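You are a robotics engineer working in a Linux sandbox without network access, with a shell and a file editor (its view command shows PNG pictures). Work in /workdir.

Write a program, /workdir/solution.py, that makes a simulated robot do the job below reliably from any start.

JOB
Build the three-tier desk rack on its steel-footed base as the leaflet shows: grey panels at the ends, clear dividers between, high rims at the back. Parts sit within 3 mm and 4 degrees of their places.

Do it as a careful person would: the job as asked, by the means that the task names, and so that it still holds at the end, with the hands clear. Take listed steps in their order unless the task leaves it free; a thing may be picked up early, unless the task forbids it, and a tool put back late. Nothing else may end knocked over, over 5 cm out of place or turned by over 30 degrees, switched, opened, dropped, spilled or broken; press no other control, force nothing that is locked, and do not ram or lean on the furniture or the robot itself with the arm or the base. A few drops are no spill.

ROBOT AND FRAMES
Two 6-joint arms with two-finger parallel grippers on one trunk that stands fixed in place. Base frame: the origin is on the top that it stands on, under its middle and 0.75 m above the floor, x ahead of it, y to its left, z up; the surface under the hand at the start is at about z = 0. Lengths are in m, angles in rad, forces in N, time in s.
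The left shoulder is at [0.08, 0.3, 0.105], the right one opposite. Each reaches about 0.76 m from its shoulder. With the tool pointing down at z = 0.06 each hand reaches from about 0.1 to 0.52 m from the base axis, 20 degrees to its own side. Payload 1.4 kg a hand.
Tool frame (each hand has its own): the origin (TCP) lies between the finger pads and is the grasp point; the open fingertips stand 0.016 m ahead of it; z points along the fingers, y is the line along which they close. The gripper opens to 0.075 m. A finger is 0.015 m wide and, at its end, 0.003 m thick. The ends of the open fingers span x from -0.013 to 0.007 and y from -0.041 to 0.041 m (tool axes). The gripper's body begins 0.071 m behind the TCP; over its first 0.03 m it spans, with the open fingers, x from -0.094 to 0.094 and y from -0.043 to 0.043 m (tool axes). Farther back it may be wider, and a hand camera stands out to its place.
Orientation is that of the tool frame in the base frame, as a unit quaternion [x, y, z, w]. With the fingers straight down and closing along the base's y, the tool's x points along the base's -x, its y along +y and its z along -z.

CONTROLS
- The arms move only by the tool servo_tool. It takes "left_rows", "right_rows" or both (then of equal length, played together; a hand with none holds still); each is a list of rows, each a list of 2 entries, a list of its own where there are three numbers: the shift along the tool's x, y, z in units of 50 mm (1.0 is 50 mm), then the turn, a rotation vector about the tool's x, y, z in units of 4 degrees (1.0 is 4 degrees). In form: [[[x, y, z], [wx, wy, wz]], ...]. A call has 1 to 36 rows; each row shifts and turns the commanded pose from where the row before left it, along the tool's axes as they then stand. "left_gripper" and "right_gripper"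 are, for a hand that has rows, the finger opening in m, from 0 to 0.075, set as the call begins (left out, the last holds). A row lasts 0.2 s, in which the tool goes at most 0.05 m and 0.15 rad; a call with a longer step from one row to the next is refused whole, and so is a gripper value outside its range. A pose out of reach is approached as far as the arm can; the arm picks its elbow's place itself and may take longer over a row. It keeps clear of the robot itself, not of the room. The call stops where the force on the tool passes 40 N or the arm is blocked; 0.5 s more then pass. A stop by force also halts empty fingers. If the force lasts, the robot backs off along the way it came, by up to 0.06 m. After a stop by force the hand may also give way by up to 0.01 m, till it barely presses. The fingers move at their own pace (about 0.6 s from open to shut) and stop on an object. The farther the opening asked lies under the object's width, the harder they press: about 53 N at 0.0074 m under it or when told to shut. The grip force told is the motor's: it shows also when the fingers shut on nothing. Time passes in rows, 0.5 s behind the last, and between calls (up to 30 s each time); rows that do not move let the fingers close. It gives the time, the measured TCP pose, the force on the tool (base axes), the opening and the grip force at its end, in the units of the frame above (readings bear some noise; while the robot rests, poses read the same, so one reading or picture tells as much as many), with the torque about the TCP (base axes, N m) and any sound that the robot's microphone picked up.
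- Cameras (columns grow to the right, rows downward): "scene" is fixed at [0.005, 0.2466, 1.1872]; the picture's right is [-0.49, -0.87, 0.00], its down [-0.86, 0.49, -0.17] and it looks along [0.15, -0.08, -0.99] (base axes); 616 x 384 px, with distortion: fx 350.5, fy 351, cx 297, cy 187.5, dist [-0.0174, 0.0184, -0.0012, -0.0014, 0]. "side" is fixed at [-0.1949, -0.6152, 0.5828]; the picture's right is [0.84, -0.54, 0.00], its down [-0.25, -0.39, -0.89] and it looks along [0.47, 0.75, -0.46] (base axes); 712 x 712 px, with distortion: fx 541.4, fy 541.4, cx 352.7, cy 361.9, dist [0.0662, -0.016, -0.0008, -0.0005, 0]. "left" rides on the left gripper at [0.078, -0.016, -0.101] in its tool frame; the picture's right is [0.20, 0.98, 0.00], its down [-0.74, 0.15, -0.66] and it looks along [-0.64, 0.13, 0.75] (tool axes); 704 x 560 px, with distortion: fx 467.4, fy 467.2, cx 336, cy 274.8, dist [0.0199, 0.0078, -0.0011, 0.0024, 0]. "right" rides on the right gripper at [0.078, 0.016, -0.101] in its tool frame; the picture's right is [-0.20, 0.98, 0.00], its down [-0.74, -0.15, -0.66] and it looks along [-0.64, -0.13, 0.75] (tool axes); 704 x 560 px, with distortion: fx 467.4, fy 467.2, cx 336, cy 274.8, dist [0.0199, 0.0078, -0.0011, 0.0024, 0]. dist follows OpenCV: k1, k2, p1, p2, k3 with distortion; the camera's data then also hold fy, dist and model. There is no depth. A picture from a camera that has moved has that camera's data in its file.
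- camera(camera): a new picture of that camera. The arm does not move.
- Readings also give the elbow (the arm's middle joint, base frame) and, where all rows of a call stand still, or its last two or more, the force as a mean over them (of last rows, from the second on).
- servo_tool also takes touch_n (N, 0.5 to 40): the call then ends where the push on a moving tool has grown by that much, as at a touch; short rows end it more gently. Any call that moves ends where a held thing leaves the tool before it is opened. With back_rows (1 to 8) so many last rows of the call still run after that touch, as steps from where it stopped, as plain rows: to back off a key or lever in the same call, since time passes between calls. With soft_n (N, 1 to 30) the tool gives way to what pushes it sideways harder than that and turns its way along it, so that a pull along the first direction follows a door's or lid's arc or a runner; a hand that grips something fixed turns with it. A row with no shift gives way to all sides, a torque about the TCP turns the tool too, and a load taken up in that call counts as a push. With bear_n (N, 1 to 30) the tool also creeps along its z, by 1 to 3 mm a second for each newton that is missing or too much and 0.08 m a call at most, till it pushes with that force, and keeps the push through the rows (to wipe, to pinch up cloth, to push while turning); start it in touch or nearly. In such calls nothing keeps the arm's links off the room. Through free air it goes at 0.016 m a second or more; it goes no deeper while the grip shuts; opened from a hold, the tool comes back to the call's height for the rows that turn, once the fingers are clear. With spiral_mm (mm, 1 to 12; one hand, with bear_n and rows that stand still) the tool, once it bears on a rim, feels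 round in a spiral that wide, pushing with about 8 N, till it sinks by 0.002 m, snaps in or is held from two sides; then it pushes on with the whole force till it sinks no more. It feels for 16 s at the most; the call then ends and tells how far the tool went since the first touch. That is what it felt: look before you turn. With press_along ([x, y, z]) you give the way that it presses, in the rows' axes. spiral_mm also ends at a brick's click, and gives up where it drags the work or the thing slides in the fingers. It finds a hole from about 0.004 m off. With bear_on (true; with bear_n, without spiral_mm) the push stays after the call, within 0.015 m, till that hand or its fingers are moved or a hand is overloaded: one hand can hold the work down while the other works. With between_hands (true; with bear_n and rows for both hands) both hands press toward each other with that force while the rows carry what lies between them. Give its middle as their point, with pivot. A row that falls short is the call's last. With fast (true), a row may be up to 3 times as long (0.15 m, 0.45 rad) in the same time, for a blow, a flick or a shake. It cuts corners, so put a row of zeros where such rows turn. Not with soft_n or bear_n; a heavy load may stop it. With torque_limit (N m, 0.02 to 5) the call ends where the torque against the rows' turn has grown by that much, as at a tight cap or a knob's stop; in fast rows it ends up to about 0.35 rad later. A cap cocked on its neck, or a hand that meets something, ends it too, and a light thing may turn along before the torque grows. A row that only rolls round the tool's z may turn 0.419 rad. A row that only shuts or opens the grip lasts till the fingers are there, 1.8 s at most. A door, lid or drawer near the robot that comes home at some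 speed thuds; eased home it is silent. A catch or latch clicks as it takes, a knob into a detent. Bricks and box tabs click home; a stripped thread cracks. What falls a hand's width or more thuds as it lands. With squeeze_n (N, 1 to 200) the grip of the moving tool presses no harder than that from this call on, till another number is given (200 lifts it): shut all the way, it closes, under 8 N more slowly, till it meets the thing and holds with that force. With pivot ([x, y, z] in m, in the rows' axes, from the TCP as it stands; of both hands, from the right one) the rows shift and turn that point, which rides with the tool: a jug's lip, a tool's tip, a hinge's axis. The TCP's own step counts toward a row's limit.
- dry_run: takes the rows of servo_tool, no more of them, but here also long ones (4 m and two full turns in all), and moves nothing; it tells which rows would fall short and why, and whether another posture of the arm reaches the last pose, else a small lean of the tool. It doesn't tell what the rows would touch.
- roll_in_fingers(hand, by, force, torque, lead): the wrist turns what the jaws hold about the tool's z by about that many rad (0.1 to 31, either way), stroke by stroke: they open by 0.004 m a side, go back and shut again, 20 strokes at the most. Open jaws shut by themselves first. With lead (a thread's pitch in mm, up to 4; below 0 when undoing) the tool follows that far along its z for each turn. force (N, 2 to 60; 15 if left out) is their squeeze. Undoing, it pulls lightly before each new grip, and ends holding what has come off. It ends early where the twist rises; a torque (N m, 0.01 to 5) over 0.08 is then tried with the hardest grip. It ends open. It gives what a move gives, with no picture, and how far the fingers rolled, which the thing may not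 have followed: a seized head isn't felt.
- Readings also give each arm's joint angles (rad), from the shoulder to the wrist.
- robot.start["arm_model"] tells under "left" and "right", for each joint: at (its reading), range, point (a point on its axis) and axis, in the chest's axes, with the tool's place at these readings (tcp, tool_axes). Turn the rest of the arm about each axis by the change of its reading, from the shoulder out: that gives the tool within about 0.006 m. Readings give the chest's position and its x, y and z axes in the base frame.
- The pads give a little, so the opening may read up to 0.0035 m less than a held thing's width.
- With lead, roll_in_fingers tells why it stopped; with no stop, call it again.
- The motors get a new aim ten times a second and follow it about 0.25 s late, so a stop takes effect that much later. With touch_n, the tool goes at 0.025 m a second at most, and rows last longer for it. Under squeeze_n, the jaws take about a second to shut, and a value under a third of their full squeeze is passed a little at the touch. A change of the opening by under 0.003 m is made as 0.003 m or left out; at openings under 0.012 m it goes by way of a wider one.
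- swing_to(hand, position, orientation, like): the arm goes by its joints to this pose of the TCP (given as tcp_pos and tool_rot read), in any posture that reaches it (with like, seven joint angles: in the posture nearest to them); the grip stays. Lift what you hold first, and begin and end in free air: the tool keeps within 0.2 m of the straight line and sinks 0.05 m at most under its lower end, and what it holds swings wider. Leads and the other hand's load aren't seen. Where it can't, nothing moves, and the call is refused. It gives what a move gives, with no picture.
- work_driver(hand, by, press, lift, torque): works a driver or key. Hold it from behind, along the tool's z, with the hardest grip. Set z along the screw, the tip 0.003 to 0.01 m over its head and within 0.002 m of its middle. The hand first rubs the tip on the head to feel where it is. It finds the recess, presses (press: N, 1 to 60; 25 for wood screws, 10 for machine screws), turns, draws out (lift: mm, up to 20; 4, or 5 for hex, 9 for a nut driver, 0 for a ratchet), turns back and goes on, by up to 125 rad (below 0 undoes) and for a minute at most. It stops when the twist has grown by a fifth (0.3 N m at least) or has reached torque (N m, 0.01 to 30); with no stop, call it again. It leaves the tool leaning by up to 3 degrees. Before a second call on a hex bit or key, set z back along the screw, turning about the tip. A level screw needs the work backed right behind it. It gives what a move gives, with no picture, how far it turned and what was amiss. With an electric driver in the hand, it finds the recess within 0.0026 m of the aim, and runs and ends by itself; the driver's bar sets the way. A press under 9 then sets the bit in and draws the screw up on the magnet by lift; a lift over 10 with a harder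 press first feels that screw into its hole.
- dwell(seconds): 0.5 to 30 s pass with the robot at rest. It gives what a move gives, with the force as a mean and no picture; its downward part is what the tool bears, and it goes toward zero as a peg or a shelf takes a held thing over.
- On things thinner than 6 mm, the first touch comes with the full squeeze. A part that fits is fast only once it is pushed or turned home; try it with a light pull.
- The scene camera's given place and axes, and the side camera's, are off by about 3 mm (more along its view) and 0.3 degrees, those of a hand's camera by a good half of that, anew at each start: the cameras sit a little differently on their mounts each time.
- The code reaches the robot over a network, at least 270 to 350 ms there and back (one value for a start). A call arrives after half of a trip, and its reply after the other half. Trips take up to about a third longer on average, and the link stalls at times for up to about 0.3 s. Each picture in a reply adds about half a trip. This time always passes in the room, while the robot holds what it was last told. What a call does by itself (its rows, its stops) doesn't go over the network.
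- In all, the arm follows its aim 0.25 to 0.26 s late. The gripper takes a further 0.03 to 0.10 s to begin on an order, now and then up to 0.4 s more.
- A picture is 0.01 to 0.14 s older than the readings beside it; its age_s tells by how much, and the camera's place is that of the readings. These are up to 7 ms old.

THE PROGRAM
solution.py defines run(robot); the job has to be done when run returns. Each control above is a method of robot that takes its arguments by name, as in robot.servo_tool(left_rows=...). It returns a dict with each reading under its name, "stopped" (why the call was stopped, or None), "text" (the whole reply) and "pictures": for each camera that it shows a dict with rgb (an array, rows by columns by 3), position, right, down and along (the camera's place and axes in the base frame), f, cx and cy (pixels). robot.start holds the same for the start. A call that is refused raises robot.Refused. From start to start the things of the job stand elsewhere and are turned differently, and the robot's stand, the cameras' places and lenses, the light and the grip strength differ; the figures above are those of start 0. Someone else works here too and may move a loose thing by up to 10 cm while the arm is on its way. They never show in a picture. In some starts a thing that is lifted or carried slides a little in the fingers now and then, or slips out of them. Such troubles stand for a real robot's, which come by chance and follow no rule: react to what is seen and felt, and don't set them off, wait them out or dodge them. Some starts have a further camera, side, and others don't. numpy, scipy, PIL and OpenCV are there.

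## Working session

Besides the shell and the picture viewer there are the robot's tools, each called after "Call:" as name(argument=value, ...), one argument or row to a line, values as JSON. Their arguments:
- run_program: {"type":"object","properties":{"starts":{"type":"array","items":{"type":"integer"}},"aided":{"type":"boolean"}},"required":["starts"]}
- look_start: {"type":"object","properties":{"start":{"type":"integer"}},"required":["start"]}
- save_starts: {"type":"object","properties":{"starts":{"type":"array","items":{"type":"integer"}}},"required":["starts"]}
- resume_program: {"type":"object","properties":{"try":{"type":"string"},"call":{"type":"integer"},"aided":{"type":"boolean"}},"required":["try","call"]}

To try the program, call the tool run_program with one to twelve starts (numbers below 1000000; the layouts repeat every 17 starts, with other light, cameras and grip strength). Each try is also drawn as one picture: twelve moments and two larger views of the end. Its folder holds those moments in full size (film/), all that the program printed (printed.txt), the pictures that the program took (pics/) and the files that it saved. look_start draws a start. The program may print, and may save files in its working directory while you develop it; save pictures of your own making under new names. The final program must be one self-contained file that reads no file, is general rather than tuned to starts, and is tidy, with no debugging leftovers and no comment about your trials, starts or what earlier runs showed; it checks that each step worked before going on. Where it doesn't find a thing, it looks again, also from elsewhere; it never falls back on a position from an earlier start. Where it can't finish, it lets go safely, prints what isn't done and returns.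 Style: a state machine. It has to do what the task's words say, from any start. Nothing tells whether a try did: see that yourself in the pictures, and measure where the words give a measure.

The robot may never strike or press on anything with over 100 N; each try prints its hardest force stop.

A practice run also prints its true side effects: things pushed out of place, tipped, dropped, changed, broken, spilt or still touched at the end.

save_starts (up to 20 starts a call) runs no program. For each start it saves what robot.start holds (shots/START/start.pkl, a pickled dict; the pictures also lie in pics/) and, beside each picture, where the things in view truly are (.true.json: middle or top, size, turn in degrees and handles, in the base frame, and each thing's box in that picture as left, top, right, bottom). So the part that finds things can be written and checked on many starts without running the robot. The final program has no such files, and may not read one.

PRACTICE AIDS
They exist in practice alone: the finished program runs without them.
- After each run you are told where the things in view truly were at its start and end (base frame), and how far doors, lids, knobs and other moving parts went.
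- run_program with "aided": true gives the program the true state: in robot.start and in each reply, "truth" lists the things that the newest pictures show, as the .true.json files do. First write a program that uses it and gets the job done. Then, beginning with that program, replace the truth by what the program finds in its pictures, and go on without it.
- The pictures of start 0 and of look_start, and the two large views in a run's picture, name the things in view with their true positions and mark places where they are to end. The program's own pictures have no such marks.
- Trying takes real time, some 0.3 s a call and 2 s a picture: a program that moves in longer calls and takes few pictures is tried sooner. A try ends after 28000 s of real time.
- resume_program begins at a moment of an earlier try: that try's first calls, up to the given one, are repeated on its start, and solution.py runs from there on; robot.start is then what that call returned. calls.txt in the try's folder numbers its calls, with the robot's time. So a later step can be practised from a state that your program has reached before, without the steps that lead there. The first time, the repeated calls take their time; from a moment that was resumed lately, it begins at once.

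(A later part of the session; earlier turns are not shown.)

```bash
cd /workdir && cat src/i_machine.py
```

```text
# ---------------------------------------------------------------- looking for things

NUDGE = sigmas([10, 10, 0], [0, 0, 3])
SLIDE = sigmas([6, 0.1, 6], [0.7, 6, 0.3])
SLIPPED = sigmas([2, 8, 8], [8, 2.5, 2.5])
CREEP = sigmas([0.6, 0.02, 0.6], [0.12, 0.7, 0.05])
ASKEW = sigmas([1.5, 1.5, 4], [2, 2, 1])
CHARTED = sigmas([12, 12, 5], [0.3, 0.3, 4])
VAGUE = sigmas([80, 80, 0], [0, 0, 10])
SHOVED = sigmas([18, 18, 1], [0.3, 0.3, 6])
SHOVES = [frame([0.05 * (i + j / 2), 0.043 * j, 0])
          for i, j in itertools.product(range(-2, 3), repeat=2) if abs(i + j) < 3]
NEAR, FAR = 0.23, 0.42


class Eyes:
    """Takes pictures, and keeps what is believed of the things in step with them."""

    def __init__(self, world):
        self.world, self.fixed = world, [name for name in world.cameras if name not in SIDES]

    def look(self, name, *wanted, loose=None):
        """Takes a picture and learns from it; returns the fits by thing."""
        return self.study(self.world.picture(name), wanted, loose)

    def study(self, picture, wanted=(), loose=None, ignored=None):
        """Fits all that stands on the table, then the wanted parts singly. Wanted things may
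        have been nudged or have slid in the fingers; a loose one may sit askew."""
        world, fits = self.world, {}
        for thing in world.things:
            if thing.parent is None and thing is not ignored:
                slack = (NUDGE, np.eye(4)) if set(thing.family()) & set(wanted) else None
                fits[thing] = world.see(picture, thing.family(), slack)
        for thing in wanted:
            if isinstance(thing.parent, Arm):
                fits[thing] = world.see(picture, [thing], (SLIDE, inv(thing.pose)))
            elif thing.parent:
                fits[thing] = world.see(picture, [thing], (ASKEW, np.eye(4)) if thing is loose else None)
        picture.eye = world.cameras[picture.name].where()
        return fits

    def watch(self, arms, things, afresh=False, distance=NEAR):
        """Takes one of the arms to where its camera sees the things best, and returns it."""
        views = [(*viewpoint(arm, things, afresh, distance), arm) for arm in arms if not arm.load]
        return next((arm for joints, _, arm in sorted(views, key=lambda view: view[1])
                     if joints is not None and go(arm, joints)), None)

    def confirm(self, thing):
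        """Looks for a part from up to three good places; tells whether it was seen."""
        for afresh in (False, True, True):
            arm = self.watch(self.world.arms.values(), [thing], afresh)
            if arm and self.look(arm.side, thing, loose=thing)[thing].found():
                return True
        return False

    def locate(self, thing, guesses, sigma, pictures):
        """Gives a thing the one of some guessed poses that fits the pictures best."""
        trials = []
        for guess in guesses:
            thing.put(guess, sigma, thing.parent)
            trials.append((guess, [self.world.fit(picture, thing.family()) for picture in pictures]))
        guess, fits = max(trials, key=lambda trial: sum(fit.evidence() for fit in trial[1]))
        thing.put(guess, sigma, thing.parent)
        return max(fits, key=Fit.evidence)

    def regain(self, panel, names):
        """Looks with some cameras for a held panel that may have slipped far in the fingers."""
        last, down = panel.pose, -panel.parent.where()[2, :3]
        pictures = [self.world.picture(name) for name in names]
        for picture in pictures:
            self.study(picture)
        slips = [frame(depth * down, angle * DEG * Y) for depth in (0, 0.018) for angle in range(-40, 41, 20)]
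        fit = self.locate(panel, slips @ last, SLIPPED, pictures)
        if fit.found():
            self.world.accept(fit)
        else:
            panel.pose = last

    def seek(self, thing):
        """Looks from afar for a thing that may have been moved; tells whether it was found."""
        world, last = self.world, thing.pose
        for afresh in (False, True):
            arm = self.watch(world.arms.values(), thing.family(), afresh, FAR)
            pictures = [world.picture(name) for name in self.fixed + ([arm.side] if arm else [])]
            for picture in pictures:
                self.study(picture, ignored=thing)
            fit = self.locate(thing, [shove @ last for shove in SHOVES], SHOVED, pictures)
            if fit.found() and fit.score > 0.55:
                world.accept(fit)
                for picture in pictures:
                    world.see(picture, thing.family())
                return True
            thing.put(last, CHARTED)
        return False

    def face(self, thing, pictures):
        """Turns a thing half round if it fits the pictures better so; tells how clear that is."""
        scores = []
        for _ in range(2):
            thing.put(thing.pose @ HALF_TURN, CHARTED)
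            scores.append(sum(self.world.fit(picture, thing.family()).score for picture in pictures))
        if scores[0] > scores[1]:
            thing.put(thing.pose @ HALF_TURN, CHARTED)
        return abs(scores[0] - scores[1])

    def place(self, wanted, chart, fixed):
        """Gives each wanted thing its likeliest place by a chart and the fixed cameras' pictures."""
        world = self.world
        unplaced, world.lost = world.lost, list(wanted)
        for thing in wanted:
            guesses = chart.candidates(thing.shape, world.things)[:6 if thing.shape is HOLDER else 1]
            guesses += [thing.pose] * (thing.shape is HOLDER and thing not in unplaced)
            if not guesses:
                continue
            world.lost.remove(thing)
            thing.put(lift(guesses[0], 0.004), CHARTED)
            if thing.shape in (SHELF, BASE):
                self.face(thing, fixed)
            else:
                if guesses[1:]:
                    self.locate(thing, guesses, CHARTED, fixed[-len(self.fixed):])
                thing.rest()
            vague = VAGUE
            for picture in fixed:
                fit = world.fit(picture, thing.family())
                if fit.found():
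                    thing.loosen(vague)
                    fit.slacken(spread_of(vague))
                    world.accept(fit)
                    vague = 0 * VAGUE

    def examine(self, thing, afresh):
        """A close picture that shows a thing, or None; and whether it shows how it is turned."""
        world, family = self.world, thing.family()
        arm = self.watch(world.arms.values(), family[1:] or family, afresh)
        if arm is None:
            return None, False
        picture = world.picture(arm.side)
        self.study(picture, ignored=thing)
        if thing.shape is HOLDER:
            self.locate(thing, thing.pose @ frame(np.outer([0, -0.044, 0.044], X)), CHARTED, [picture])
        plain = self.face(thing, [picture]) > 0.05
        found = world.see(picture, family, (NUDGE, np.eye(4))).found()
        picture.eye = world.cameras[arm.side].where()
        return picture if found else None, plain


# ---------------------------------------------------------------- the job

ROUGHLY = sigmas(1.5, 1)
ENTRY = {PANEL: 0.0157, SHELF: 0.008}
OFF_RIM = {PANEL: (0, -0.004), SHELF: (0, 0)}
LEADING_EDGE = {PANEL: frame(-0.049 * Z), SHELF: np.eye(4), BASE: np.eye(4)}
CLOSELY = {PANEL: sigmas([0.8, 1.2, 2], [1, 1.2, 0.8]), SHELF: sigmas([0.8, 1, 2], [1, 0.6, 0.4]),
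           BASE: sigmas(2, 1)}
WIGGLE = np.array([(2.5, 0), (-2.5, 0), (-2.5, -2), (4.5, -2), (4.5, 2), (-4.5, 2), (0, 0)]) / 1000
RAISED = np.array([0, -0.25, 1.65, 1.35, 0, 0])
UNSURE, MOST_TRIES, MOST_ATTEMPTS = 0.0045, 4, 14


class Builder:
    """The state machine: each state is a method that returns the next one, or None at the end."""

    def __init__(self, robot):
        self.world = world = World(robot)
        self.eyes, self.setbacks = Eyes(world), (Trouble, robot.Refused, ValueError, LookupError)
        self.trays = [world.add("shelf", SHELF, np.eye(4), CHARTED) for _ in range(3)]
        self.leaflet = world.add("leaflet", LEAFLET, np.eye(4), CHARTED)
        self.holder = world.add("holder", HOLDER, np.eye(4), CHARTED)
        self.panels = [world.add("panel", PANEL, place, sigmas([0.7, 0.7, 0.3], [0.4, 0.8, 0.4]),
                                 self.holder) for place in HOLDER_PLACES]
        for rank, panel in enumerate(self.panels):
            panel.grey = rank >= 2
        world.lost = self.trays + [self.leaflet, self.holder]
        self.shades, self.unverified = {}, []
        self.base, self.sited, self.move, self.observers = None, False, None, []
        self.tries = 0          # to seat the present part
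        self.attempts = 0       # plans and setbacks since the rack last grew
        self.rechecked = False  # whether the things of the present move were sought and found

    def work(self):
        state = self.begin
        while state:
            try:
                state = state()
            except self.setbacks as trouble:
                print(f"Setback in {state.__name__}: {trouble}")
                self.attempts += 1
                state = self.recover if self.attempts < 1.5 * MOST_ATTEMPTS else self.give_up

    # ------------------------------------------------------------ how things stand

    def rack(self):
        """The trays that are in place, from the base up."""
        return [thing for thing in self.base.family() if thing.shape is not PANEL]

    def lose(self, thing):
        """Forgets where a thing is, and raises the alarm."""
        thing.move_under(None, CHARTED)
        self.world.lost.append(thing)
        raise Trouble(f"the {thing.name} is not where it should be")

    def expect(self, arm, *wanted):
        """Looks with an arm's camera, and returns the fits. If what the first thing stands on is
        plainly not there, that has been moved or, if it was found just now, the arm is off."""
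        fits, root = self.eyes.look(arm.side, *wanted), wanted[0].root()
        if fits[root].missing() and not self.rechecked:
            raise Trouble(f"the {root.name} is not where it was")
        if fits[root].missing() and not fits[wanted[0]].found():
            arm.unlearn()
            return self.eyes.look(arm.side, *wanted)
        return fits

    def insist(self, thing, other):
        """Makes sure that a thing's place, as seen from another, is known well enough to go on."""
        if self.world.doubt(thing, other).max() > UNSURE:
            raise Trouble(f"it is not clear just where the {thing.name} is")

    def sort_panels(self):
        """Takes the lightest panels in the holder for the clear ones; tells if that is plain."""
        shade = {panel: np.mean(self.shades[panel] or 0) for panel in self.holder.family()[1:]}
        panels, clear = sorted(shade, key=shade.get, reverse=True), sum(not p.grey for p in shade)
        for rank, panel in enumerate(panels):
            panel.grey = rank >= clear
            panel.name = "grey panel" if panel.grey else "clear divider"
        return clear in (0, len(panels)) or (all(self.shades[panel] for panel in panels)
                                             and shade[panels[clear - 1]] > shade[panels[clear]] + 0.1)

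    def verify(self, thing):
        """Looks closely at a thing, from up to three places, till it is plain what it is."""
        seen = False
        self.shades.update({member: [] for member in thing.family()})
        for afresh in (False, True, True):
            picture, plain = self.eyes.examine(thing, afresh)
            if picture and thing is self.holder:
                for panel, values in lightness(picture, thing.family()[1:]).items():
                    self.shades[panel] += values
                plain = self.sort_panels()
            elif picture:
                self.shades[thing] += values_on(picture, tones(picture)[..., 0], thing, LEDGE)
                plain = plain and len(self.shades[thing]) > 30
            seen = seen or picture is not None
            if picture and plain:
                break
        return seen

    # ------------------------------------------------------------ handling

    def held_at(self, height, aside=(0, 0)):
        """Arguments for a glide that brings the held thing to a height over its place, and
        aside from it along the axes of its support."""
        move, thing = self.move, self.move.thing
        pose = lift(move.target() @ frame(np.r_[aside, 0] @ move.place[:3, :3]), height)
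        return pose @ inv(thing.pose), thing.pose @ LEADING_EDGE[thing.shape], CLOSELY[thing.shape]

    def push(self, way, force):
        """Sets the held thing upright, lowers it by some way at the most, and presses on it."""
        move, thing, edge = self.move, self.move.thing, LEADING_EDGE[self.move.thing.shape]
        miss = twist(inv(move.target() @ edge) @ thing.where() @ edge)
        miss[2:5] = max(miss[2] - way, 0), 0, 0
        move.arm.press(move.target() @ edge @ untwist(miss) @ inv(thing.pose @ edge), force)
        thing.loosen(CREEP, inv(thing.pose))

    def feel(self, entry):
        """Lowers the held thing into the mouths of its slots, at that height over its place.
        Where it comes down beside them it is wiggled, and then lifted and aimed anew."""
        move, arm, aside = self.move, self.move.arm, np.zeros(2)
        for _ in range(3):
            arm.glide(*self.held_at(entry - 0.006, aside), step=0.003, rest=2, free=False)
            stray = move.place[:2, :2] @ move.misses()[::2, :2].mean(0)
            if move.height() > entry - 0.003:
                tools = np.array([self.held_at(move.height() - 0.002, way)[0] for way in WIGGLE])
                arm.follow(arm.solve(tools).repeat(3, 0) + arm.bearing(2.5), free=False)
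            if move.height() < entry - 0.002:
                return
            aside = np.clip(aside - 0.7 * stray, -0.005, 0.005)
            arm.glide(*self.held_at(entry + 0.006, aside), step=0.003, free=False)

    def observe(self):
        for name in self.observers:
            self.eyes.look(name, self.move.support, self.move.thing)

    def fall(self):
        """Takes it that the thing has fallen straight down: on a place of its move, or the table."""
        move, thing = self.move, self.move.thing
        move.arm.load, at = None, thing.where()
        for place, support in (move.origin, (move.place, move.support)):
            if support and norm((support.where() @ place - at)[:2, 3]) < 0.04:
                return thing.put(place, (1 if thing.shape is PANEL else 3) * ASKEW, support)
        height = self.world.level(at[None, :3, 3])[0] - thing.corners()[0, 2]
        thing.put(frame(np.r_[at[:2, 3], height], heading(at) * Z), CHARTED)
        if thing.shape is PANEL:
            self.world.lost.append(thing)

    def lay_down(self, arm):
        """Lowers what a hand holds onto whatever is under it, and takes it as left there."""
        if arm.load and arm.pinches():
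            depths = np.arange(0, 0.5, 0.003)
            spheres = place_balls(lift(arm.load.where(), -depths), LOAD_BALLS[arm.load.shape])
            gaps = np.minimum(box_gaps(spheres, surroundings(self.world, [arm.load])), heights(spheres))
            arm.follow(arm.line(lift(arm.where(), -depths[(gaps <= 0).argmax()]), 0.005), free=False)
        if arm.load:
            arm.load.move_under(None, CHARTED)
        arm.load = None

    def draw_back(self, arm):
        """Lifts a hand out from among the things, with its fingers open unless it holds one."""
        if not arm.load and arm.opening < OPENING:
            arm.set_fingers(OPENING)
        hand = coarse_balls(arm, arm.joints())[BALLS_TO_HAND:]
        if box_gaps(hand, surroundings(self.world, [arm.load])) < 0:
            rise(arm, PANEL)

    # ------------------------------------------------------------ states

    def begin(self):
        """Draws both hands up and back from whatever may stand around them."""
        for arm in self.world.arms.values():
            arm.follow(np.linspace(arm.joints(), RAISED, 10)[1:], rest=0, free=False)
        return self.survey

    def survey(self):
        """Looks over the whole table for what has no known place: with the fixed cameras while
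        the arms swing aside, then with the hands' cameras."""
        world, wanted, chart, fixed = self.world, list(self.world.lost), Chart(), []
        arms = [arm for arm in world.arms.values() if not arm.load]
        self.unverified += [thing for thing in wanted if thing not in self.unverified + [self.leaflet]]
        for pan in (1.2, -0.55):
            for arm in arms:
                go_lookout(arm, pan)
            for name in self.eyes.fixed:
                fixed.append(world.picture(name))
                chart.add(fixed[-1])
        self.eyes.place(wanted, chart, fixed)
        for arm, pan in itertools.product(arms, (-0.55, 0.35, 1.2)):
            if go_lookout(arm, pan):
                picture = world.picture(arm.side)
                world.bear_on(picture)
                self.eyes.study(picture)
                chart.add(picture)
        self.eyes.place(wanted, chart, fixed)
        if world.lost:
            raise Trouble(f"the {world.lost[0].name} is nowhere to be seen")
        return self.identify

    def identify(self):
        """Finds out how each tray is turned, which is the base, and which panels are clear."""
        while self.unverified:
            if not self.verify(self.unverified[0]):
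                self.lose(self.unverified[0])
            self.unverified.pop(0)
        if self.base is None:
            self.base = max(self.trays, key=lambda tray: np.mean(self.shades[tray] + [0] * 10))
            self.base.name, self.base.shape = "base", BASE
        for tray in self.trays:
            if tray.parent is None:
                tray.rest()
        return self.choose

    def choose(self):
        """Picks the next move in the leaflet's order, unless the present one is not over."""
        move, complete = self.move, len(self.rack()) == len(self.trays)
        self.tries, self.attempts = 0, self.attempts + 1
        if move and move.arm.load:
            return self.carry
        if move and move.support and move.thing.parent is move.support and not move.made():
            return self.approach if self.attempts < MOST_ATTEMPTS else self.give_up
        if complete:
            return self.finish
        if self.attempts >= MOST_ATTEMPTS:
            return self.give_up
        if not self.sited:
            self.move = Sites(self.world, self.base).move()
            self.sited = self.move is None
        if self.sited:
            self.move = next_move(self.world, self.base)
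        if self.move.quality < -0.3:
            raise Trouble(f"no arm reaches for the {self.move.thing.name}")
        return self.approach

    def approach(self):
        """Brings the open fingers round the thing, looking on the way."""
        thing, arm, grip = self.move.thing, self.move.arm, self.move.grip
        arm.opening = OPENING
        if self.world.doubt(thing, arm).max() > 0.008 and self.eyes.watch([arm], [thing]):
            self.eyes.look(arm.side, thing)
        travel(arm, hover(arm, thing.where() @ grip, thing.shape))
        self.expect(arm, thing)
        arm.glide(lift(thing.where() @ grip, HOVER[thing.shape] - 0.005), np.eye(4), ROUGHLY)
        self.expect(arm, thing)
        self.insist(thing, arm)
        arm.settle(thing.where() @ grip, np.eye(4), ROUGHLY)
        self.expect(arm, thing)
        if norm((thing.where() @ grip - arm.where())[:3, 3]) > 0.003:
            arm.settle(thing.where() @ grip, np.eye(4), ROUGHLY)
        return self.grasp

    def grasp(self):
        """Pinches and lifts the thing, and looks how it hangs in the fingers."""
        thing, arm, grip = self.move.thing, self.move.arm, self.move.grip
        arm.set_fingers(0, 5)
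        if not arm.pinches():
            raise Trouble(f"the fingers missed the {thing.name}")
        shift = twist(inv(arm.where()) @ thing.where() @ grip) * [1, 0, 1, 0, 1, 0]
        thing.put(untwist(shift) @ inv(grip), sigmas(0.2, 0.1), arm)
        thing.loosen(sigmas([1.5, 0.3, 1.5], [1, 1, 0.5]), grip)
        arm.load = thing
        rise(arm, thing.shape)
        if self.eyes.look(arm.side, thing)[thing].missing() and thing.shape is not PANEL:
            self.lay_down(arm)
            self.lose(thing)
        return self.carry

    def carry(self):
        """Brings the thing over its place."""
        move, thing, arm = self.move, self.move.thing, self.move.arm
        travel(arm, hover(arm, self.held_at(0)[0], thing.shape))
        thing.loosen(CREEP, inv(thing.pose))
        return self.sight if move.support else self.set_down

    def set_down(self):
        """Sets a tray on the table."""
        self.eyes.look(self.move.arm.side, self.move.thing)
        self.move.arm.settle(*self.held_at(0.012), tries=2)
        self.push(0.02, 2)
        return self.release

    def sight(self):
        """Finds out how the thing hangs over its place. Its own hand's camera cannot well tell
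        how it has slid in the fingers, so the other one looks on, and at need the fixed ones."""
        thing, support, arm = self.move.thing, self.move.support, self.move.arm
        self.observers, helped = [arm.side], False
        if self.expect(arm, support, thing)[thing].score < 0.2:
            thing.loosen(SLIDE, inv(thing.pose))
        if self.eyes.watch([arm.other], [support, thing], self.tries > 1):
            self.observers.append(arm.other.side)
            fits = self.expect(arm.other, support, thing)
            helped = fits[support].found() and fits[thing].found()
        if not helped or self.world.doubt(thing, support)[:2].max() > 0.002:
            self.observers += self.eyes.fixed
        if thing.shape is PANEL and self.world.doubt(thing, arm).max() > UNSURE:
            self.eyes.regain(thing, self.observers[1:])
        self.insist(thing, support)
        return self.align

    def align(self):
        """Lines the thing up just over its slots; a panel comes down clear of the rim."""
        move, thing, arm = self.move, self.move.thing, self.move.arm
        low = ENTRY[thing.shape] + 0.006
        for _ in range(5):
            near, high = abs(move.misses()[::2, :2]).max() < 0.008, move.misses()[:, 2].min() > low + 0.005
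            if high or not near:
                arm.settle(*self.held_at(HOVER[thing.shape], OFF_RIM[thing.shape]), tries=2)
            if high and near:
                arm.glide(*self.held_at(low, OFF_RIM[thing.shape]))
            if near:
                arm.settle(*self.held_at(low))
            self.observe()
            if near and (abs(move.misses()[::2, :2]) < [0.0013, 0.002]).all():
                break
        return self.seat

    def seat(self):
        """Feels the thing into its slots and pushes it home."""
        move, thing, arm = self.move, self.move.thing, self.move.arm
        entry = ENTRY[thing.shape]
        self.feel(entry)
        for way, force in ((0.02, 2.5), (0.002, 5), (0.002, 7)):
            if move.height() > entry - 0.002:
                break
            self.push(way, force)
            self.observe()
            if move.misses()[:, 2].max() < 0.004:
                break
        if move.misses()[:, 2].max() < 0.8 * entry:
            return self.release
        self.tries += 1
        if self.tries >= MOST_TRIES:
            raise Trouble(f"the {thing.name} does not go in")
        arm.glide(lift(arm.where(), 0.015), np.eye(4), ROUGHLY, step=0.005, free=False)
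        return self.sight

    def release(self):
        """Lets go; a part in its slots centres itself."""
        move, thing, arm = self.move, self.move.thing, self.move.arm
        if move.support:
            thing.put(move.place, sigmas([0.7, 0.7, 1.2], 0.6), move.support)
        else:
            thing.move_under(None, sigmas(1.5, 1))
            thing.rest()
        arm.load, self.sited, self.rechecked = None, True, False
        arm.relax()
        arm.set_fingers(OPENING)
        rise(arm, thing.shape)
        return self.check

    def check(self):
        """Looks whether the thing has stayed where it was put; if it sits badly, takes it again."""
        move, thing = self.move, self.move.thing
        seen = self.eyes.look(move.arm.side, thing, loose=thing)[thing].found()
        if not seen or move.support and not move.made():
            if move.support:
                thing.put(move.place, 0.5 * ASKEW, move.support)
            if not self.eyes.confirm(thing):
                self.lose(thing)
        if move.support and not move.made():
            self.tries += 1
            if self.tries >= MOST_TRIES:
                raise Trouble(f"the {thing.name} does not sit well")
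            return self.approach
        if move.support in self.rack():
            thing.put(move.place, sigmas(0.5, 0.3), move.support)
            self.attempts = 0
        self.move = None
        return self.choose

    def finish(self):
        """Takes both hands well clear of the rack."""
        for arm in self.world.arms.values():
            retire(arm)
        print("The rack is built.")

    def recover(self):
        """Gets clear after a setback and finds out what has changed. A part that has given
        trouble again while it was held is taken back."""
        world, move = self.world, self.move
        if move and move.arm.load and not move.arm.pinches():
            self.fall()
        for arm in world.arms.values():
            self.draw_back(arm)
        if move and not world.lost:
            thing, held = move.thing, move.arm.load
            for root in dict.fromkeys(part.root() for part in (move.support, thing) if part):
                if root.parent is None and not self.eyes.seek(root) and root is not self.holder:
                    self.lose(root)
            if thing.parent in self.rack() and not self.eyes.confirm(thing):
                self.lose(thing)
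            if held and move.troubled:
                move.turn_back()
            move.troubled, self.rechecked = bool(held) and not move.troubled, True
        if any(thing.shape is PANEL for thing in world.lost):
            return self.give_up
        return self.survey if world.lost else self.identify

    def give_up(self):
        """Sets down what is still held, draws the hands back, and tells what is not done."""
        for step, arm in itertools.product((self.lay_down, self.draw_back, retire),
                                           self.world.arms.values()):
            with contextlib.suppress(*self.setbacks):
                step(arm)
        placed = self.base.family() if self.base else []
        left = [thing.name for thing in self.trays + self.panels
                if thing not in placed or self.move and thing is self.move.thing]
        print("Not done; not in place:", ", ".join(left))


def run(robot):
    Builder(robot).work()
```

```bash
cd /workdir && cat src/f_route.py src/g_plan.py
```

```text
# ---------------------------------------------------------------- keeping clear

MARGIN = 0.025
WAYS = [(0.12, 0.4, MARGIN), (0.2, 0.8, MARGIN), (0.2, 0.8, 0.015)]  # rise, tilt and margin
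LOW_WAYS = [(0.01, 0, 0.012), (0.06, 0.1, 0.015)]
HOVER = {PANEL: 0.046, SHELF: 0.032, BASE: 0.032}
TRAY_BALLS = np.vstack([balls((-0.14, y, z), (0.14, y, z), 0.013, 14) for y, z in
                        ((-0.041, 0.013), (0, 0.013), (0.041, 0.013), (0.041, 0.037))])
LOAD_BALLS = {
    PANEL: np.vstack([balls((0, -0.042, z), (0, 0.042, z), 0.005, 7) for z in (-0.045, 0, 0.045)]
                     + [balls((0, y, -0.03), (0, y, 0.03), 0.005, 5) for y in (-0.042, 0.042)]),
    SHELF: TRAY_BALLS,
    BASE: TRAY_BALLS * [1.03, 1.1, 1.2, 1] - [0, 0, 0.01, 0],
}
FOOT_PLATES = np.array([[(0.02, y - 0.105, 0), (0.1, y + 0.105, 0.008)] for y in (-0.3, 0.3)])
FOOT_GUARDS = FOOT_PLATES + [(0, -0.005, 0), (0, 0.005, 0.062)]
LOOKOUT = np.array([0, -0.6, 1.65, 1.35, -0.2, 1.7])
MIRROR = {"left": np.ones(6), "right": np.array([-1, 1, 1, 1, -1, -1])}


def ball_gaps(first, second):
    """Least gap between two sets of balls."""
    first, gap = np.float32(first), np.inf
    for ball in np.moveaxis(np.float32(second), -2, 0)[..., None, :]:
        apart = first[..., :3] - ball[..., :3]
        apart = np.sqrt(np.einsum("...i,...i", apart, apart)) - first[..., 3] - ball[..., 3]
        gap = np.minimum(gap, apart.min(-1))
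    return gap


def box_gaps(spheres, solids):
    """Least gap between each set of balls and solids, given as (boxes, pose)."""
    gap = np.ones(spheres.shape[:-2])
    centres, radii = np.float32(spheres[..., :3]), np.float32(spheres[..., 3])
    for boxes, pose in solids:
        local = carry(np.float32(inv(pose)), centres)
        for low, high in np.float32(boxes):
            out = np.maximum(np.maximum(low - local, local - high), 0)
            gap = np.minimum(gap, (np.sqrt(np.einsum("...i,...i", out, out)) - radii).min(-1))
    return gap


def heights(spheres):
    """Least gap between each set of balls and the table."""
    return (spheres[..., 2] - spheres[..., 3]).min(-1)


def table_points(world):
    """Points that surely lie over the table: the arms' feet and the corners of the things."""
    corners = [carry(thing.where(), thing.corners()) for thing in world.things]
    return np.vstack(corners + [FOOT_PLATES.reshape(-1, 3) * [1, 0.85, 1]])[:, :2]


def surroundings(world, without=()):
    """Solids to keep clear of: the things, the arms' feet, and walls round the work area."""
    across = table_points(world)[:, 1]
    walls = np.array([[(0.7, -2, -1), (2, 2, 2)], [(-2, max(0.66, across.max() + 0.15), -1), (2, 2, 2)],
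                      [(-2, -2, -1), (2, min(-0.66, across.min() - 0.15), 2)]])
    return [(np.r_[walls, FOOT_PLATES], np.eye(4))] + [
        (thing.shape.boxes + 0.008 * (thing.shape is LEAFLET) * np.array([[-1], [1]]), thing.where())
        for thing in world.things if thing not in without]


def own_gaps(spheres):
    """Least gap from an arm's hand to its upper arm, and from the arm to the robot's pole."""
    return np.minimum(ball_gaps(spheres[..., BALLS_TO_WRIST:, :], spheres[..., :BALLS_TO_ELBOW, :]),
                      ball_gaps(spheres[..., BALLS_TO_ELBOW - 1:, :], POLE_BALLS))


def room_by_readings(arm, joints, opening):
    """The robot keeps clear of itself by its own readings: the gap as it sees it."""
    spheres = arm.balls(joints, opening, as_read=True)
    feet = box_gaps(spheres[..., BALLS_TO_WRIST:, :], [(FOOT_GUARDS, np.eye(4))])
    return np.minimum(own_gaps(spheres), feet) - 0.004


def clearance(arm, joints, solids, opening, load=None, others=None):
    """Least gap from an arm and its load, (shape, pose in the hand), to anything else."""
    spheres = arm.balls(joints, opening)
    if load:
        held = place_balls(arm.tool(joints) @ load[1], LOAD_BALLS[load[0]])
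        spheres = np.concatenate([spheres, held], -2)
    free = spheres[..., BALLS_TO_SHOULDER:, :]
    gaps = [box_gaps(free, solids), heights(free), own_gaps(spheres),
            room_by_readings(arm, joints, opening)]
    return np.min(gaps if others is None else gaps + [ball_gaps(free, others)], 0)


def coarse_balls(arm, joints):
    spheres = arm.balls(joints)
    held = [place_balls(arm.tool(joints) @ arm.load.pose, LOAD_BALLS[arm.load.shape][::2])
            ] if arm.load else []
    return np.vstack([spheres[:BALLS_TO_HAND], spheres[BALLS_TO_HAND::2]] + held) + [0, 0, 0, 0.012]


def present_clearance(arm):
    """A function that gives an arm's clearance among things as they stand now."""
    solids, others = surroundings(arm.world, [arm.load]), coarse_balls(arm.other, arm.other.joints())
    load, opening = arm.load and (arm.load.shape, arm.load.pose), max(arm.width, arm.opening)
    return lambda joints: np.minimum(clearance(arm, joints, solids, opening, load, others),
                                     0.1 * arm.from_shunned(joints))


def stopovers(arm, start, goal, rise, tilt, count=400):
    """Random joint angles near the way between two postures, up to so much higher."""
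    rng = arm.world.rng
    share = np.clip(rng.uniform(-0.5, 1.5, (count, 1)), 0, 1)
    joints = start + (goal - start) * share
    if tilt > 0.5:
        joints += rng.normal(0, tilt / 2, (count, 6)) * rng.random((count, 1))
    tools = arm.tool(joints)
    size = rng.random((count, 1)) ** 2 * (0.3 + rise * 3)
    turn = size * rng.normal(0, [tilt, tilt, 1], (count, 3))
    shift = size * rng.normal(0, [0.16, 0.16, 0], (count, 3)) + rise * rng.random((count, 1)) * Z
    moved = frame(turn=turn) @ tools
    moved[:, :3, 3] = tools[:, :3, 3] + shift
    return arm.solve(moved)


def route(arm, goal, gaps, rise, tilt, margin):
    """Corners of a clear way through joint space, from a roadmap that is checked as needed."""
    nodes = ends = np.array([arm.joints(), goal])
    end_gaps, end_points = gaps(ends), arm.tool(ends)[:, :3, 3]

    def clear(joints, least):
        away = norm(arm.tool(joints)[:, None, :3, 3] - end_points, axis=-1)
        return gaps(joints) > np.minimum(least, (end_gaps - 0.003 + 0.15 * away).min(1))

    def passable(i, j):
        count = int(norm((nodes[i] - nodes[j]) * JOINT_COST) / 0.04) + 3
        return clear(np.linspace(nodes[i], nodes[j], count), margin).all()

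    if passable(0, 1):
        return ends
    nodes = stopovers(arm, *ends, rise, tilt)
    nodes = nodes[arm.leeway(nodes) > 0.04]
    nodes = np.vstack([ends, nodes[clear(nodes, margin + 0.002)][:130]])
    cost = norm((nodes[:, None] - nodes) * JOINT_COST, axis=-1) ** 1.3 + 0.15
    cost[0, 1] = cost[1, 0] = 0
    checked = set()
    for _ in range(120):
        total, before = dijkstra(cost, indices=0, return_predecessors=True)
        if np.isinf(total[1]):
            break
        chain = [1]
        while chain[0] != 0:
            chain.insert(0, before[chain[0]])
        for i, j in zip(chain, chain[1:]):
            if (i, j) not in checked and not passable(i, j):
                cost[i, j] = cost[j, i] = 0
                break
            checked.add((i, j))
        else:
            i = 0
            while i < len(chain) - 2:
                if passable(chain[i], chain[i + 2]):
                    del chain[i + 1]
                else:
                    i += 1
            return nodes[chain]
    return None


def lookout(arm, pan):
    """A raised posture; the pan counts outward."""
    return (LOOKOUT + [pan, 0, 0, 0, 0, 0]) * MIRROR[arm.side]


def go(arm, goal):
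    """Moves an arm to true joint angles if there is a clear way, and tells whether there was."""
    gaps, heavy = present_clearance(arm), arm.load is not None and arm.load.shape is BASE
    routes = (route(arm, goal, gaps, *kind) for kind in LOW_WAYS * heavy + WAYS)
    corners, path = next((way for way in routes if way is not None), None), []
    if corners is None:
        return False
    for a, b in zip(corners, corners[1:]):
        count = int(abs((b - a) * JOINT_COST).max() / (0.08 if arm.load else 0.14)) + 2
        share = np.arange(1, count + 1)[:, None] / count
        path += list(a + (b - a) * (share - 0.13 * np.sin(2 * np.pi * share)))
    if norm(goal - arm.joints()) > 0.005:
        arm.follow(path, rest=2)
    return True


def go_lookout(arm, pan):
    goal = lookout(arm, pan)
    return present_clearance(arm)(goal[None])[0] > MARGIN and go(arm, goal)


def retire(arm):
    """Raises an arm well clear of the things."""
    return any(go_lookout(arm, pan) for pan in (0.3, 0.9, -0.2))


def make_room(arm, goal):
    """Raises the other arm aside, clear of where an arm is and where it is going."""
    taken = np.vstack([coarse_balls(arm, joints) for joints in np.linspace(arm.joints(), goal, 5)])

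    def room(pan):
        return min(ball_gaps(coarse_balls(arm.other, lookout(arm.other, pan)), taken), 0.06)

    pans = sorted((0.3, 0.7, 1.1, 1.5, -0.2), key=room, reverse=True)
    return arm.other.load is None and any(go_lookout(arm.other, pan) for pan in pans)


def travel(arm, goal):
    """Moves an arm to true joint angles; the other arm yields if it has to."""
    gap = ball_gaps(coarse_balls(arm, goal), coarse_balls(arm.other, arm.other.joints()))
    if not (gap > 0.04 and go(arm, goal) or make_room(arm, goal) and go(arm, goal)):
        arm.shun(goal)
        raise Trouble(f"no clear way for the {arm.side} arm")


def hover(arm, tool, shape):
    """Joint angles over a pose of the tool, as high as the arm gets with ease."""
    joints = arm.solve(lift(tool, np.linspace(0.07, HOVER[shape], 5)))
    leeway, gaps = arm.leeway(joints), present_clearance(arm)(joints)
    if not leeway.max() > -0.1:
        raise Trouble(f"the {arm.side} arm cannot reach")
    return joints[(np.minimum(leeway, 0.15) + 5 * np.minimum(gaps, 0.02)).argmax()]


def rise(arm, shape):
    """Lifts the tool straight up, as far as it goes with ease."""
    ways = np.arange(0.07, 0.005, -0.006)
    joints = arm.solve(lift(arm.where(), ways))
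    leeway = np.minimum(arm.leeway(joints), 20 * room_by_readings(arm, joints, arm.opening))
    merit = np.minimum(leeway, np.where(ways < HOVER[shape], -0.06, 0.15))
    arm.follow(arm.line(lift(arm.where(), ways[merit.argmax()]), 0.006), free=False)


# ---------------------------------------------------------------- where to look from

def blur_of(world, picture, eye, thing):
    """How far off a thing's corners might still be after a picture from that pose."""
    outline = Outline(picture, *world.staging(eye, [thing]))
    jacobian = outline.jacobian()
    covariance = inv(jacobian.T * outline.weight @ jacobian / 4 + np.diag(sigmas(4, 3) ** -2.0))
    rates = [adjoint(frame(-corner))[:3] for corner in thing.corners()]
    return np.sqrt(np.mean([np.trace(rate @ covariance @ rate.T) for rate in rates]))


def viewpoint(arm, things, afresh, distance, count=40000):
    """Joint angles from which an arm's camera, about so far off, measures the things best; and
    their cost. `afresh` asks for another place than the present one."""
    world, rng = arm.world, arm.world.rng
    points = np.vstack([carry(thing.where(), thing.corners()) for thing in things])
    aside, away = rng.normal(0, [0.17, 0.3, 0], (count, 3)), rng.uniform(0.72 * distance, 0.65, count)
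    eyes = (frame(points.mean(0)) @ about(Z, rng.uniform(-np.pi, np.pi, count))
            @ about(X, -rng.uniform(95, 175, count) * DEG) @ about(Z, rng.normal(np.pi, 1.1, count))
            @ frame(-np.outer(away, Z)) @ frame(turn=aside - 0.22 * X))
    joints = arm.solve(eyes @ inv(arm.mount))
    lens, now = arm.lens, arm.joints()
    world.cover(lens, world.cameras[arm.side].where(), alone=True)
    good = np.flatnonzero(arm.leeway(joints) > 0.1)
    seen = carry(inv(eyes[good]), points)
    inside = (lens.lookup(lens.robot_depth, lens.project(seen)) > 0.15).mean(1)
    effort = norm((joints[good] - now) * JOINT_COST, axis=1)
    order = np.argsort((abs(away - distance) + 0.2 * norm(aside, axis=1))[good] - inside
                       + 0.04 * effort + afresh * (effort < 0.8))
    choices, gaps = now[None][afresh:], present_clearance(arm)
    for batch in np.array_split(joints[good[order]], 8):
        if len(choices) < 40 and len(batch):
            choices = np.r_[choices, batch[gaps(batch) > MARGIN + 0.01]]
    best = None, np.inf
    for choice in np.r_[choices[:8], choices[8::4][:14]]:
        eye = arm.tool(choice) @ arm.mount
        world.cover(lens, eye)
        cost = np.mean([blur_of(world, lens, eye, thing) for thing in things])
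        cost *= 0.8 if (choice == now).all() else 1 + 0.06 * norm((choice - now) * JOINT_COST)
        best = min(best, (choice, cost), key=lambda item: item[1])
    return best


# ---------------------------------------------------------------- choosing grips and places

def pinches(point, turn, leans, back=0.0):
    """Grips on an upright plate, from either side, with the fingers leaning in its plane."""
    return np.array([frame(point, (turn + flip) * Z) @ frame(-back * np.sin(lean * DEG) * X, -lean * DEG * Y)
                     @ DOWN for lean in leans for flip in (0, np.pi)])


def lean_of(grips):
    return np.arccos(-grips[..., 2, 2])


PANEL_GRIPS = pinches((0, 0, 0.026), np.pi / 2, range(-20, 61, 10), 0.034)
RIM_GRIPS = pinches((0, 0.049, 0.0465), 0, (-20, -10, 0, 10, 20, 30, 36, 42))
END_GRIPS = np.concatenate([pinches((x, 0, 0.046), np.pi / 2, (0, 20, 40)) for x in (-0.1478, 0.1478)])
GRIPS = {PANEL: PANEL_GRIPS, SHELF: np.r_[RIM_GRIPS, END_GRIPS], BASE: RIM_GRIPS[:12]}
HANDICAPS = {shape: 0.03 * lean_of(grips) + np.minimum(2 * abs(grips[:, 0, 3]), 0.12)
             for shape, grips in GRIPS.items()}
RACK_OUTLINE = np.array([[(-0.15, -0.052, -0.3), (0.15, 0.052, 0.05)],
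                         [(-0.128, -0.046, 0), (0.128, 0.046, 0.11)]])
HALF_TURN = about(Z, np.pi)
OPENING = 0.028
AMPLE, ENOUGH = 0.3, 0.14


class Move:
    """One arm takes a thing by a grip and sets it at a place on a support (None: the table)."""

    def __init__(self, thing, arm, grip, place, support, quality):
        self.thing, self.arm, self.grip = thing, arm, grip
        self.place, self.support, self.quality = place, support, quality
        self.origin, self.troubled = (thing.pose, thing.parent), False

    def turn_back(self):
        (self.place, self.support), self.origin = self.origin, (self.place, self.support)

    def target(self):
        return self.support.where() @ self.place if self.support else self.place

    def misses(self):
        """How far the thing's corners are from their places, along its axes."""
        corners = self.thing.corners()
        return carry(inv(self.target()) @ self.thing.where(), corners) - corners

    def height(self):
        return self.misses()[:, 2].mean()

    def made(self):
        miss = twist(inv(self.target()) @ self.thing.where())
        return (norm(miss[:3]) < 0.003 and norm(miss[3:]) < 4 * DEG
                and self.misses()[:, 2].max() < 0.004)


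def ease(arm, shape, poses, solids=None, trays=None):
    """For each pose of a part and each grip: the leeway of the joints at it and over it, and
    with solids also the room for the arm, as a number on the same scale. `trays` are the
    poses of racks that are yet to be built under the part."""
    tools = poses[..., None, :, :] @ GRIPS[shape]
    joints, above = arm.solve(tools), arm.solve(lift(tools, HOVER[shape]))
    quality = np.minimum(np.minimum(arm.leeway(joints), arm.leeway(above)), AMPLE)
    if shape is SHELF:
        quality[..., len(RIM_GRIPS):] -= 9 * (poses[..., 2, 3:] > 0.015)
    near = quality > 0
    if solids is not None and near.any():
        gaps = np.minimum(clearance(arm, joints[near], solids, OPENING),
                          room_by_readings(arm, above[near], OPENING))
        if trays is not None:
            frames = np.broadcast_to(inv(trays)[..., None, :, :], tools.shape)[near]
            links = arm.balls(joints[near])[:, :BALLS_TO_HAND]
            links[..., :3] = carry(frames, links[..., :3])
            gaps = np.minimum(gaps, box_gaps(links, [(RACK_OUTLINE, np.eye(4))]) - 0.008)
        quality[near] = np.minimum(quality[near], 35 * (gaps - 0.001))
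        quality -= 0.25 * np.exp(-(np.minimum(*arm.from_shunned(np.array([joints, above]))) / 0.3) ** 2)
    return np.maximum(quality, -1) - HANDICAPS[shape]


def eases(world, shape, *arguments):
    """The same for both arms, along the last but one axis."""
    quality = np.stack([ease(arm, shape, *arguments) for arm in world.arms.values()], -2)
    if shape is PANEL:
        quality = np.maximum(quality[..., ::2], quality[..., 1::2]).repeat(2, -1)
    return quality


def best(quality):
    return quality.max((-1, -2))


def pick_eases(world, thing):
    return eases(world, thing.shape, thing.where(), surroundings(world, [thing]))


def move_for(world, thing, quality, place, support=None):
    """The move with the best of the arms and grips."""
    side, index = np.unravel_index(quality.argmax(), quality.shape)
    move = Move(thing, world.arms[SIDES[side]], GRIPS[thing.shape][index], place, support,
                quality.max())
    if thing.shape is PANEL:
        solids, flips = surroundings(world, [thing]), [np.eye(4), HALF_TURN]
        pair = slice(index // 2 * 2, index // 2 * 2 + 2)
        at_pick, at_place = ease(move.arm, PANEL, np.array([thing.where(), move.target()]), solids)[:, pair]
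        move.grip = PANEL_GRIPS[pair][at_pick.argmax()]
        move.place = place @ flips[at_pick.argmax() ^ at_place.argmax()]
    return move


def free_places(world, thing, count, gone=(), around=None):
    """Random poses for a tray on the table or the emptied holder, clear of everything else;
    and their gaps."""
    rng, points = world.rng, table_points(world)
    if around is None:
        spots = np.c_[rng.uniform(points.min(0), points.max(0), (10 * count, 2)),
                      rng.uniform(-np.pi, np.pi, 10 * count)]
    else:
        spots = np.c_[around[:, :2, 3], heading(around)][rng.integers(len(around), size=3 * count)]
        spots += rng.normal(0, [0.012, 0.012, 0.1], spots.shape)
    levels = world.level(spots * [1, 1, 0], 0.022, gone)
    poses = frame(np.c_[spots[:, :2], levels - thing.corners()[0, 2]], np.outer(spots[:, 2], Z))
    hull = ConvexHull(points).equations
    outside = carry(poses, thing.corners()[::2])[..., :2] @ hull[:, :2].T + hull[:, 2]
    inside = outside.max((1, 2)) < 0.01
    poses = poses[inside]
    spheres = place_balls(lift(poses, 1.1 * levels[inside]), LOAD_BALLS[BASE][:42])
    trunks = np.vstack([POLE_BALLS[:1]] + [np.r_[root[:2, 3], 0.02, 0.05] for root in ROOTS.values()])
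    gaps = np.minimum(box_gaps(spheres, surroundings(world, [thing, *gone])), ball_gaps(spheres, trunks))
    return poses[gaps > 0.016][:count], gaps[gaps > 0.016][:count]


def apart(first, second):
    """For two stacks of poses: whether trays there would leave room between them."""
    spine = balls((-0.11, 0, 0), (0.11, 0, 0), 0.082, 4)
    return ball_gaps(place_balls(first, spine)[:, None], place_balls(second, spine)) > 0


def toil(thing, poses):
    """A small cost for taking a tray far, or turning it far."""
    now = thing.where()
    return (0.25 * norm(poses[:, :2, 3] - now[:2, 3], axis=1)
            + 0.015 * abs(wrap(heading(poses) - heading(now))))


def matching(quality, greys, ends):
    """Given quality[..., panel, seat]: the best worst case, and who goes where in it."""
    worst, pairs = np.full(quality.shape[:-2], AMPLE), []
    for kind in (True, False):
        panels, seats = np.flatnonzero(np.equal(greys, kind)), np.flatnonzero(np.equal(ends, kind))
        orders = np.array(list(itertools.permutations(panels, len(seats))), int)
        if len(seats):
            chosen = quality[..., orders, seats]
            merit = chosen.min(-1) + 0.01 * chosen.mean(-1)
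            worst = np.minimum(worst, merit.max(-1))
            pairs += list(zip(np.moveaxis(orders[merit.argmax(-1)], -1, 0), seats))
    return worst, pairs


def next_panel(world, panels, tray, free_seats, more_tiers):
    """The move for one of a tray's free seats that leaves good moves for all later ones."""
    seats = np.array([SEATS[i] for i in free_seats] + list(NEXT_TIER @ SEATS) * more_tiers)
    ends = [i != 1 for i in free_seats] + [True, False, True] * more_tiers
    picks = np.array([pick_eases(world, panel) for panel in panels])
    quality = np.minimum(picks[:, None], eases(world, PANEL, tray.where() @ seats, surroundings(world)))
    _, pairs = matching(best(quality), [panel.grey for panel in panels], ends)
    i, j = min((pair for pair in pairs if pair[1] < len(free_seats)),
               key=lambda pair: quality[pair].max())
    return move_for(world, panels[i], quality[i, j], seats[j], tray)


def next_shelf(world, shelves, tray):
    """The move that sets a shelf on the rack, or first somewhere better for taking it."""
    tiers = np.array([NEXT_TIER, NEXT_TIER @ NEXT_TIER])[:len(shelves)]
    at_tiers = eases(world, SHELF, tray.where() @ tiers, surroundings(world))
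    picks = np.array([pick_eases(world, shelf) for shelf in shelves])
    direct = best(np.minimum(picks[:, None], at_tiers))
    good = min(ENOUGH, best(at_tiers[0]) - 0.03)
    merit = (direct[:, 0] > good) + direct[:, 0] + (direct[::-1, -1] > good) * (len(shelves) - 1)
    i = merit.argmax()
    if direct[i, 0] > good:
        return move_for(world, shelves[i], np.minimum(picks[i], at_tiers[0]), NEXT_TIER, tray)
    poses, gaps = free_places(world, shelves[i], 4000)
    for solids in (None, surroundings(world, [shelves[i]])):
        there = eases(world, SHELF, poses, solids)
        first, second = np.minimum(picks[i], there), np.minimum(there, at_tiers[0])
        merit = (np.minimum(best(first), best(second)) - 0.4 * toil(shelves[i], poses)
                 - 3 * np.maximum(0.04 - gaps, 0))
        leaders = np.argsort(-merit)[:150]
        poses, gaps, first = poses[leaders], gaps[leaders], first[leaders]
    return move_for(world, shelves[i], first[0], poses[0])


def next_move(world, base):
    """The next move in the leaflet's order, or None once the rack is built."""
    built = base.family()
    panels, shelves = ([part for part in world.parts if part.shape is shape and part not in built]
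                       for shape in (PANEL, SHELF))
    tray = [part for part in built if part.shape is not PANEL][-1]
    taken = np.array([part.pose[0, 3] for part in built if part.parent is tray])
    free_seats = [i for i, seat in enumerate(SEATS) if (abs(taken - seat[0, 3]) > 0.03).all()]
    if shelves and free_seats:
        return next_panel(world, panels, tray, free_seats, len(shelves) - 1)
    return next_shelf(world, shelves, tray) if shelves else None


class Sites:
    """Rates poses for the base by how well the arms would reach all parts of the rack."""

    def __init__(self, world, base):
        panels, shelves = ([part for part in world.parts if part.shape is shape]
                           for shape in (PANEL, SHELF))
        self.world, self.base, self.greys = world, base, [panel.grey for panel in panels]
        self.panel_picks = np.array([pick_eases(world, panel) for panel in panels])
        self.base_pick, self.solids = pick_eases(world, base), surroundings(world, [base])
        self.supply = {}
        for (i, shelf), tier in itertools.product(enumerate(shelves), (0, 1)):
            gone = [base] + (shelves + panels) * tier
            poses, _ = free_places(world, shelf, 900, gone)
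            pick = pick_eases(world, shelf)
            there = eases(world, SHELF, poses, surroundings(world, gone + [shelf]))
            there = np.minimum(best(np.minimum(pick, there))[:, None, None], there)
            useful = np.unique(np.argsort(-there, 0)[:6])
            self.supply[i, tier] = pick, poses[useful], np.float32(there[useful])

    def estimate(self, poses, solids):
        """A quick rating of many sites."""
        tiers = np.array([np.eye(4), NEXT_TIER])
        seats = (tiers[:, None] @ SEATS).reshape(6, 4, 4)
        trays = poses[:, None] @ tiers
        at_seats = eases(self.world, PANEL, poses[:, None] @ seats, solids, trays.repeat(3, 1))
        at_tiers = eases(self.world, SHELF, trays @ NEXT_TIER, solids, trays)
        panels, _ = matching(best(np.minimum(self.panel_picks[:, None], at_seats[:, None])),
                             self.greys, [True, False, True] * 2)
        merit = {}
        for (i, tier), (pick, places, there) in self.supply.items():
            staged = np.where(apart(poses, places)[..., None, None], there, -9).max(1)
            merit[i, tier] = np.maximum(best(np.minimum(pick, at_tiers[:, tier])),
                                        best(np.minimum(staged, at_tiers[:, tier])) - 0.04)
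        shelves = np.array([[merit[0, 0], merit[1, 1]], [merit[1, 0], merit[0, 1]]])
        steps = np.concatenate([shelves, np.array([[panels]] * 2)], 1)
        return (steps.min(1) + 0.8 * steps.mean(1)).max(0) - self.remoteness(poses)

    def rehearse(self, pose):
        """A thorough rating of one site: plans all moves through."""
        world, qualities = self.world, []
        present = [(part, part.pose, part.parent) for part in world.parts]
        self.base.pose = pose
        while len(qualities) < 12 and (move := next_move(world, self.base)):
            move.thing.pose, move.thing.parent = move.place, move.support
            qualities.append(move.quality)
        for part, place, parent in present:
            part.pose, part.parent = place, parent
        return (min(qualities) + 0.8 * np.mean(sorted(qualities)[:4]) - 0.02 * len(qualities)
                - (len(qualities) == 12) - self.remoteness(pose))

    @staticmethod
    def remoteness(poses):
        """A cost for a site that one of the hands' cameras cannot get near."""
        far = np.max([norm(poses[..., :2, 3] - root[:2, 3], axis=-1) for root in ROOTS.values()], 0)
        return 0.4 * np.maximum(far - 0.55, 0)

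    def reach(self, poses, solids):
        return np.minimum(self.base_pick, eases(self.world, BASE, poses, solids))

    def burden(self, poses, gaps, solids):
        """The cost of taking the base to some sites."""
        return (toil(self.base, poses) + 2 * np.maximum(0.035 - gaps, 0)
                + 2 * np.maximum(0.15 - best(self.reach(poses, solids)), 0))

    def move(self):
        """The move to a better site, or None if the base stands well enough."""
        poses, gaps = free_places(self.world, self.base, 5000)
        for solids, cell, keep, count in ((None, 1, 200, 0), (self.solids, 1, 20, 300),
                                          (self.solids, 1.5, 8, 200), (self.solids, 1.5, 8, 0)):
            merits = np.concatenate([
                self.estimate(poses[i:i + 50], solids) - self.burden(poses[i:i + 50], gaps[i:i + 50], solids)
                for i in range(0, len(poses), 50)])
            order = np.argsort(-merits)
            cells = (np.c_[poses[order, :2, 3] / 0.03, heading(poses[order]) / 0.25] / cell).round()
            leaders = order[np.sort(np.unique(cells, axis=0, return_index=True)[1])[:keep]]
            poses, gaps = poses[leaders], gaps[leaders]
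            if count:
                more, more_gaps = free_places(self.world, self.base, count, around=poses)
                poses, gaps = np.r_[poses, more], np.r_[gaps, more_gaps]
        merits = [self.rehearse(pose) for pose in poses] - self.burden(poses, gaps, self.solids)
        if merits.max() < self.rehearse(self.base.where()) + 0.03:
            return None
        site = poses[merits.argmax()]
        return move_for(self.world, self.base, self.reach(site, self.solids), site)
```

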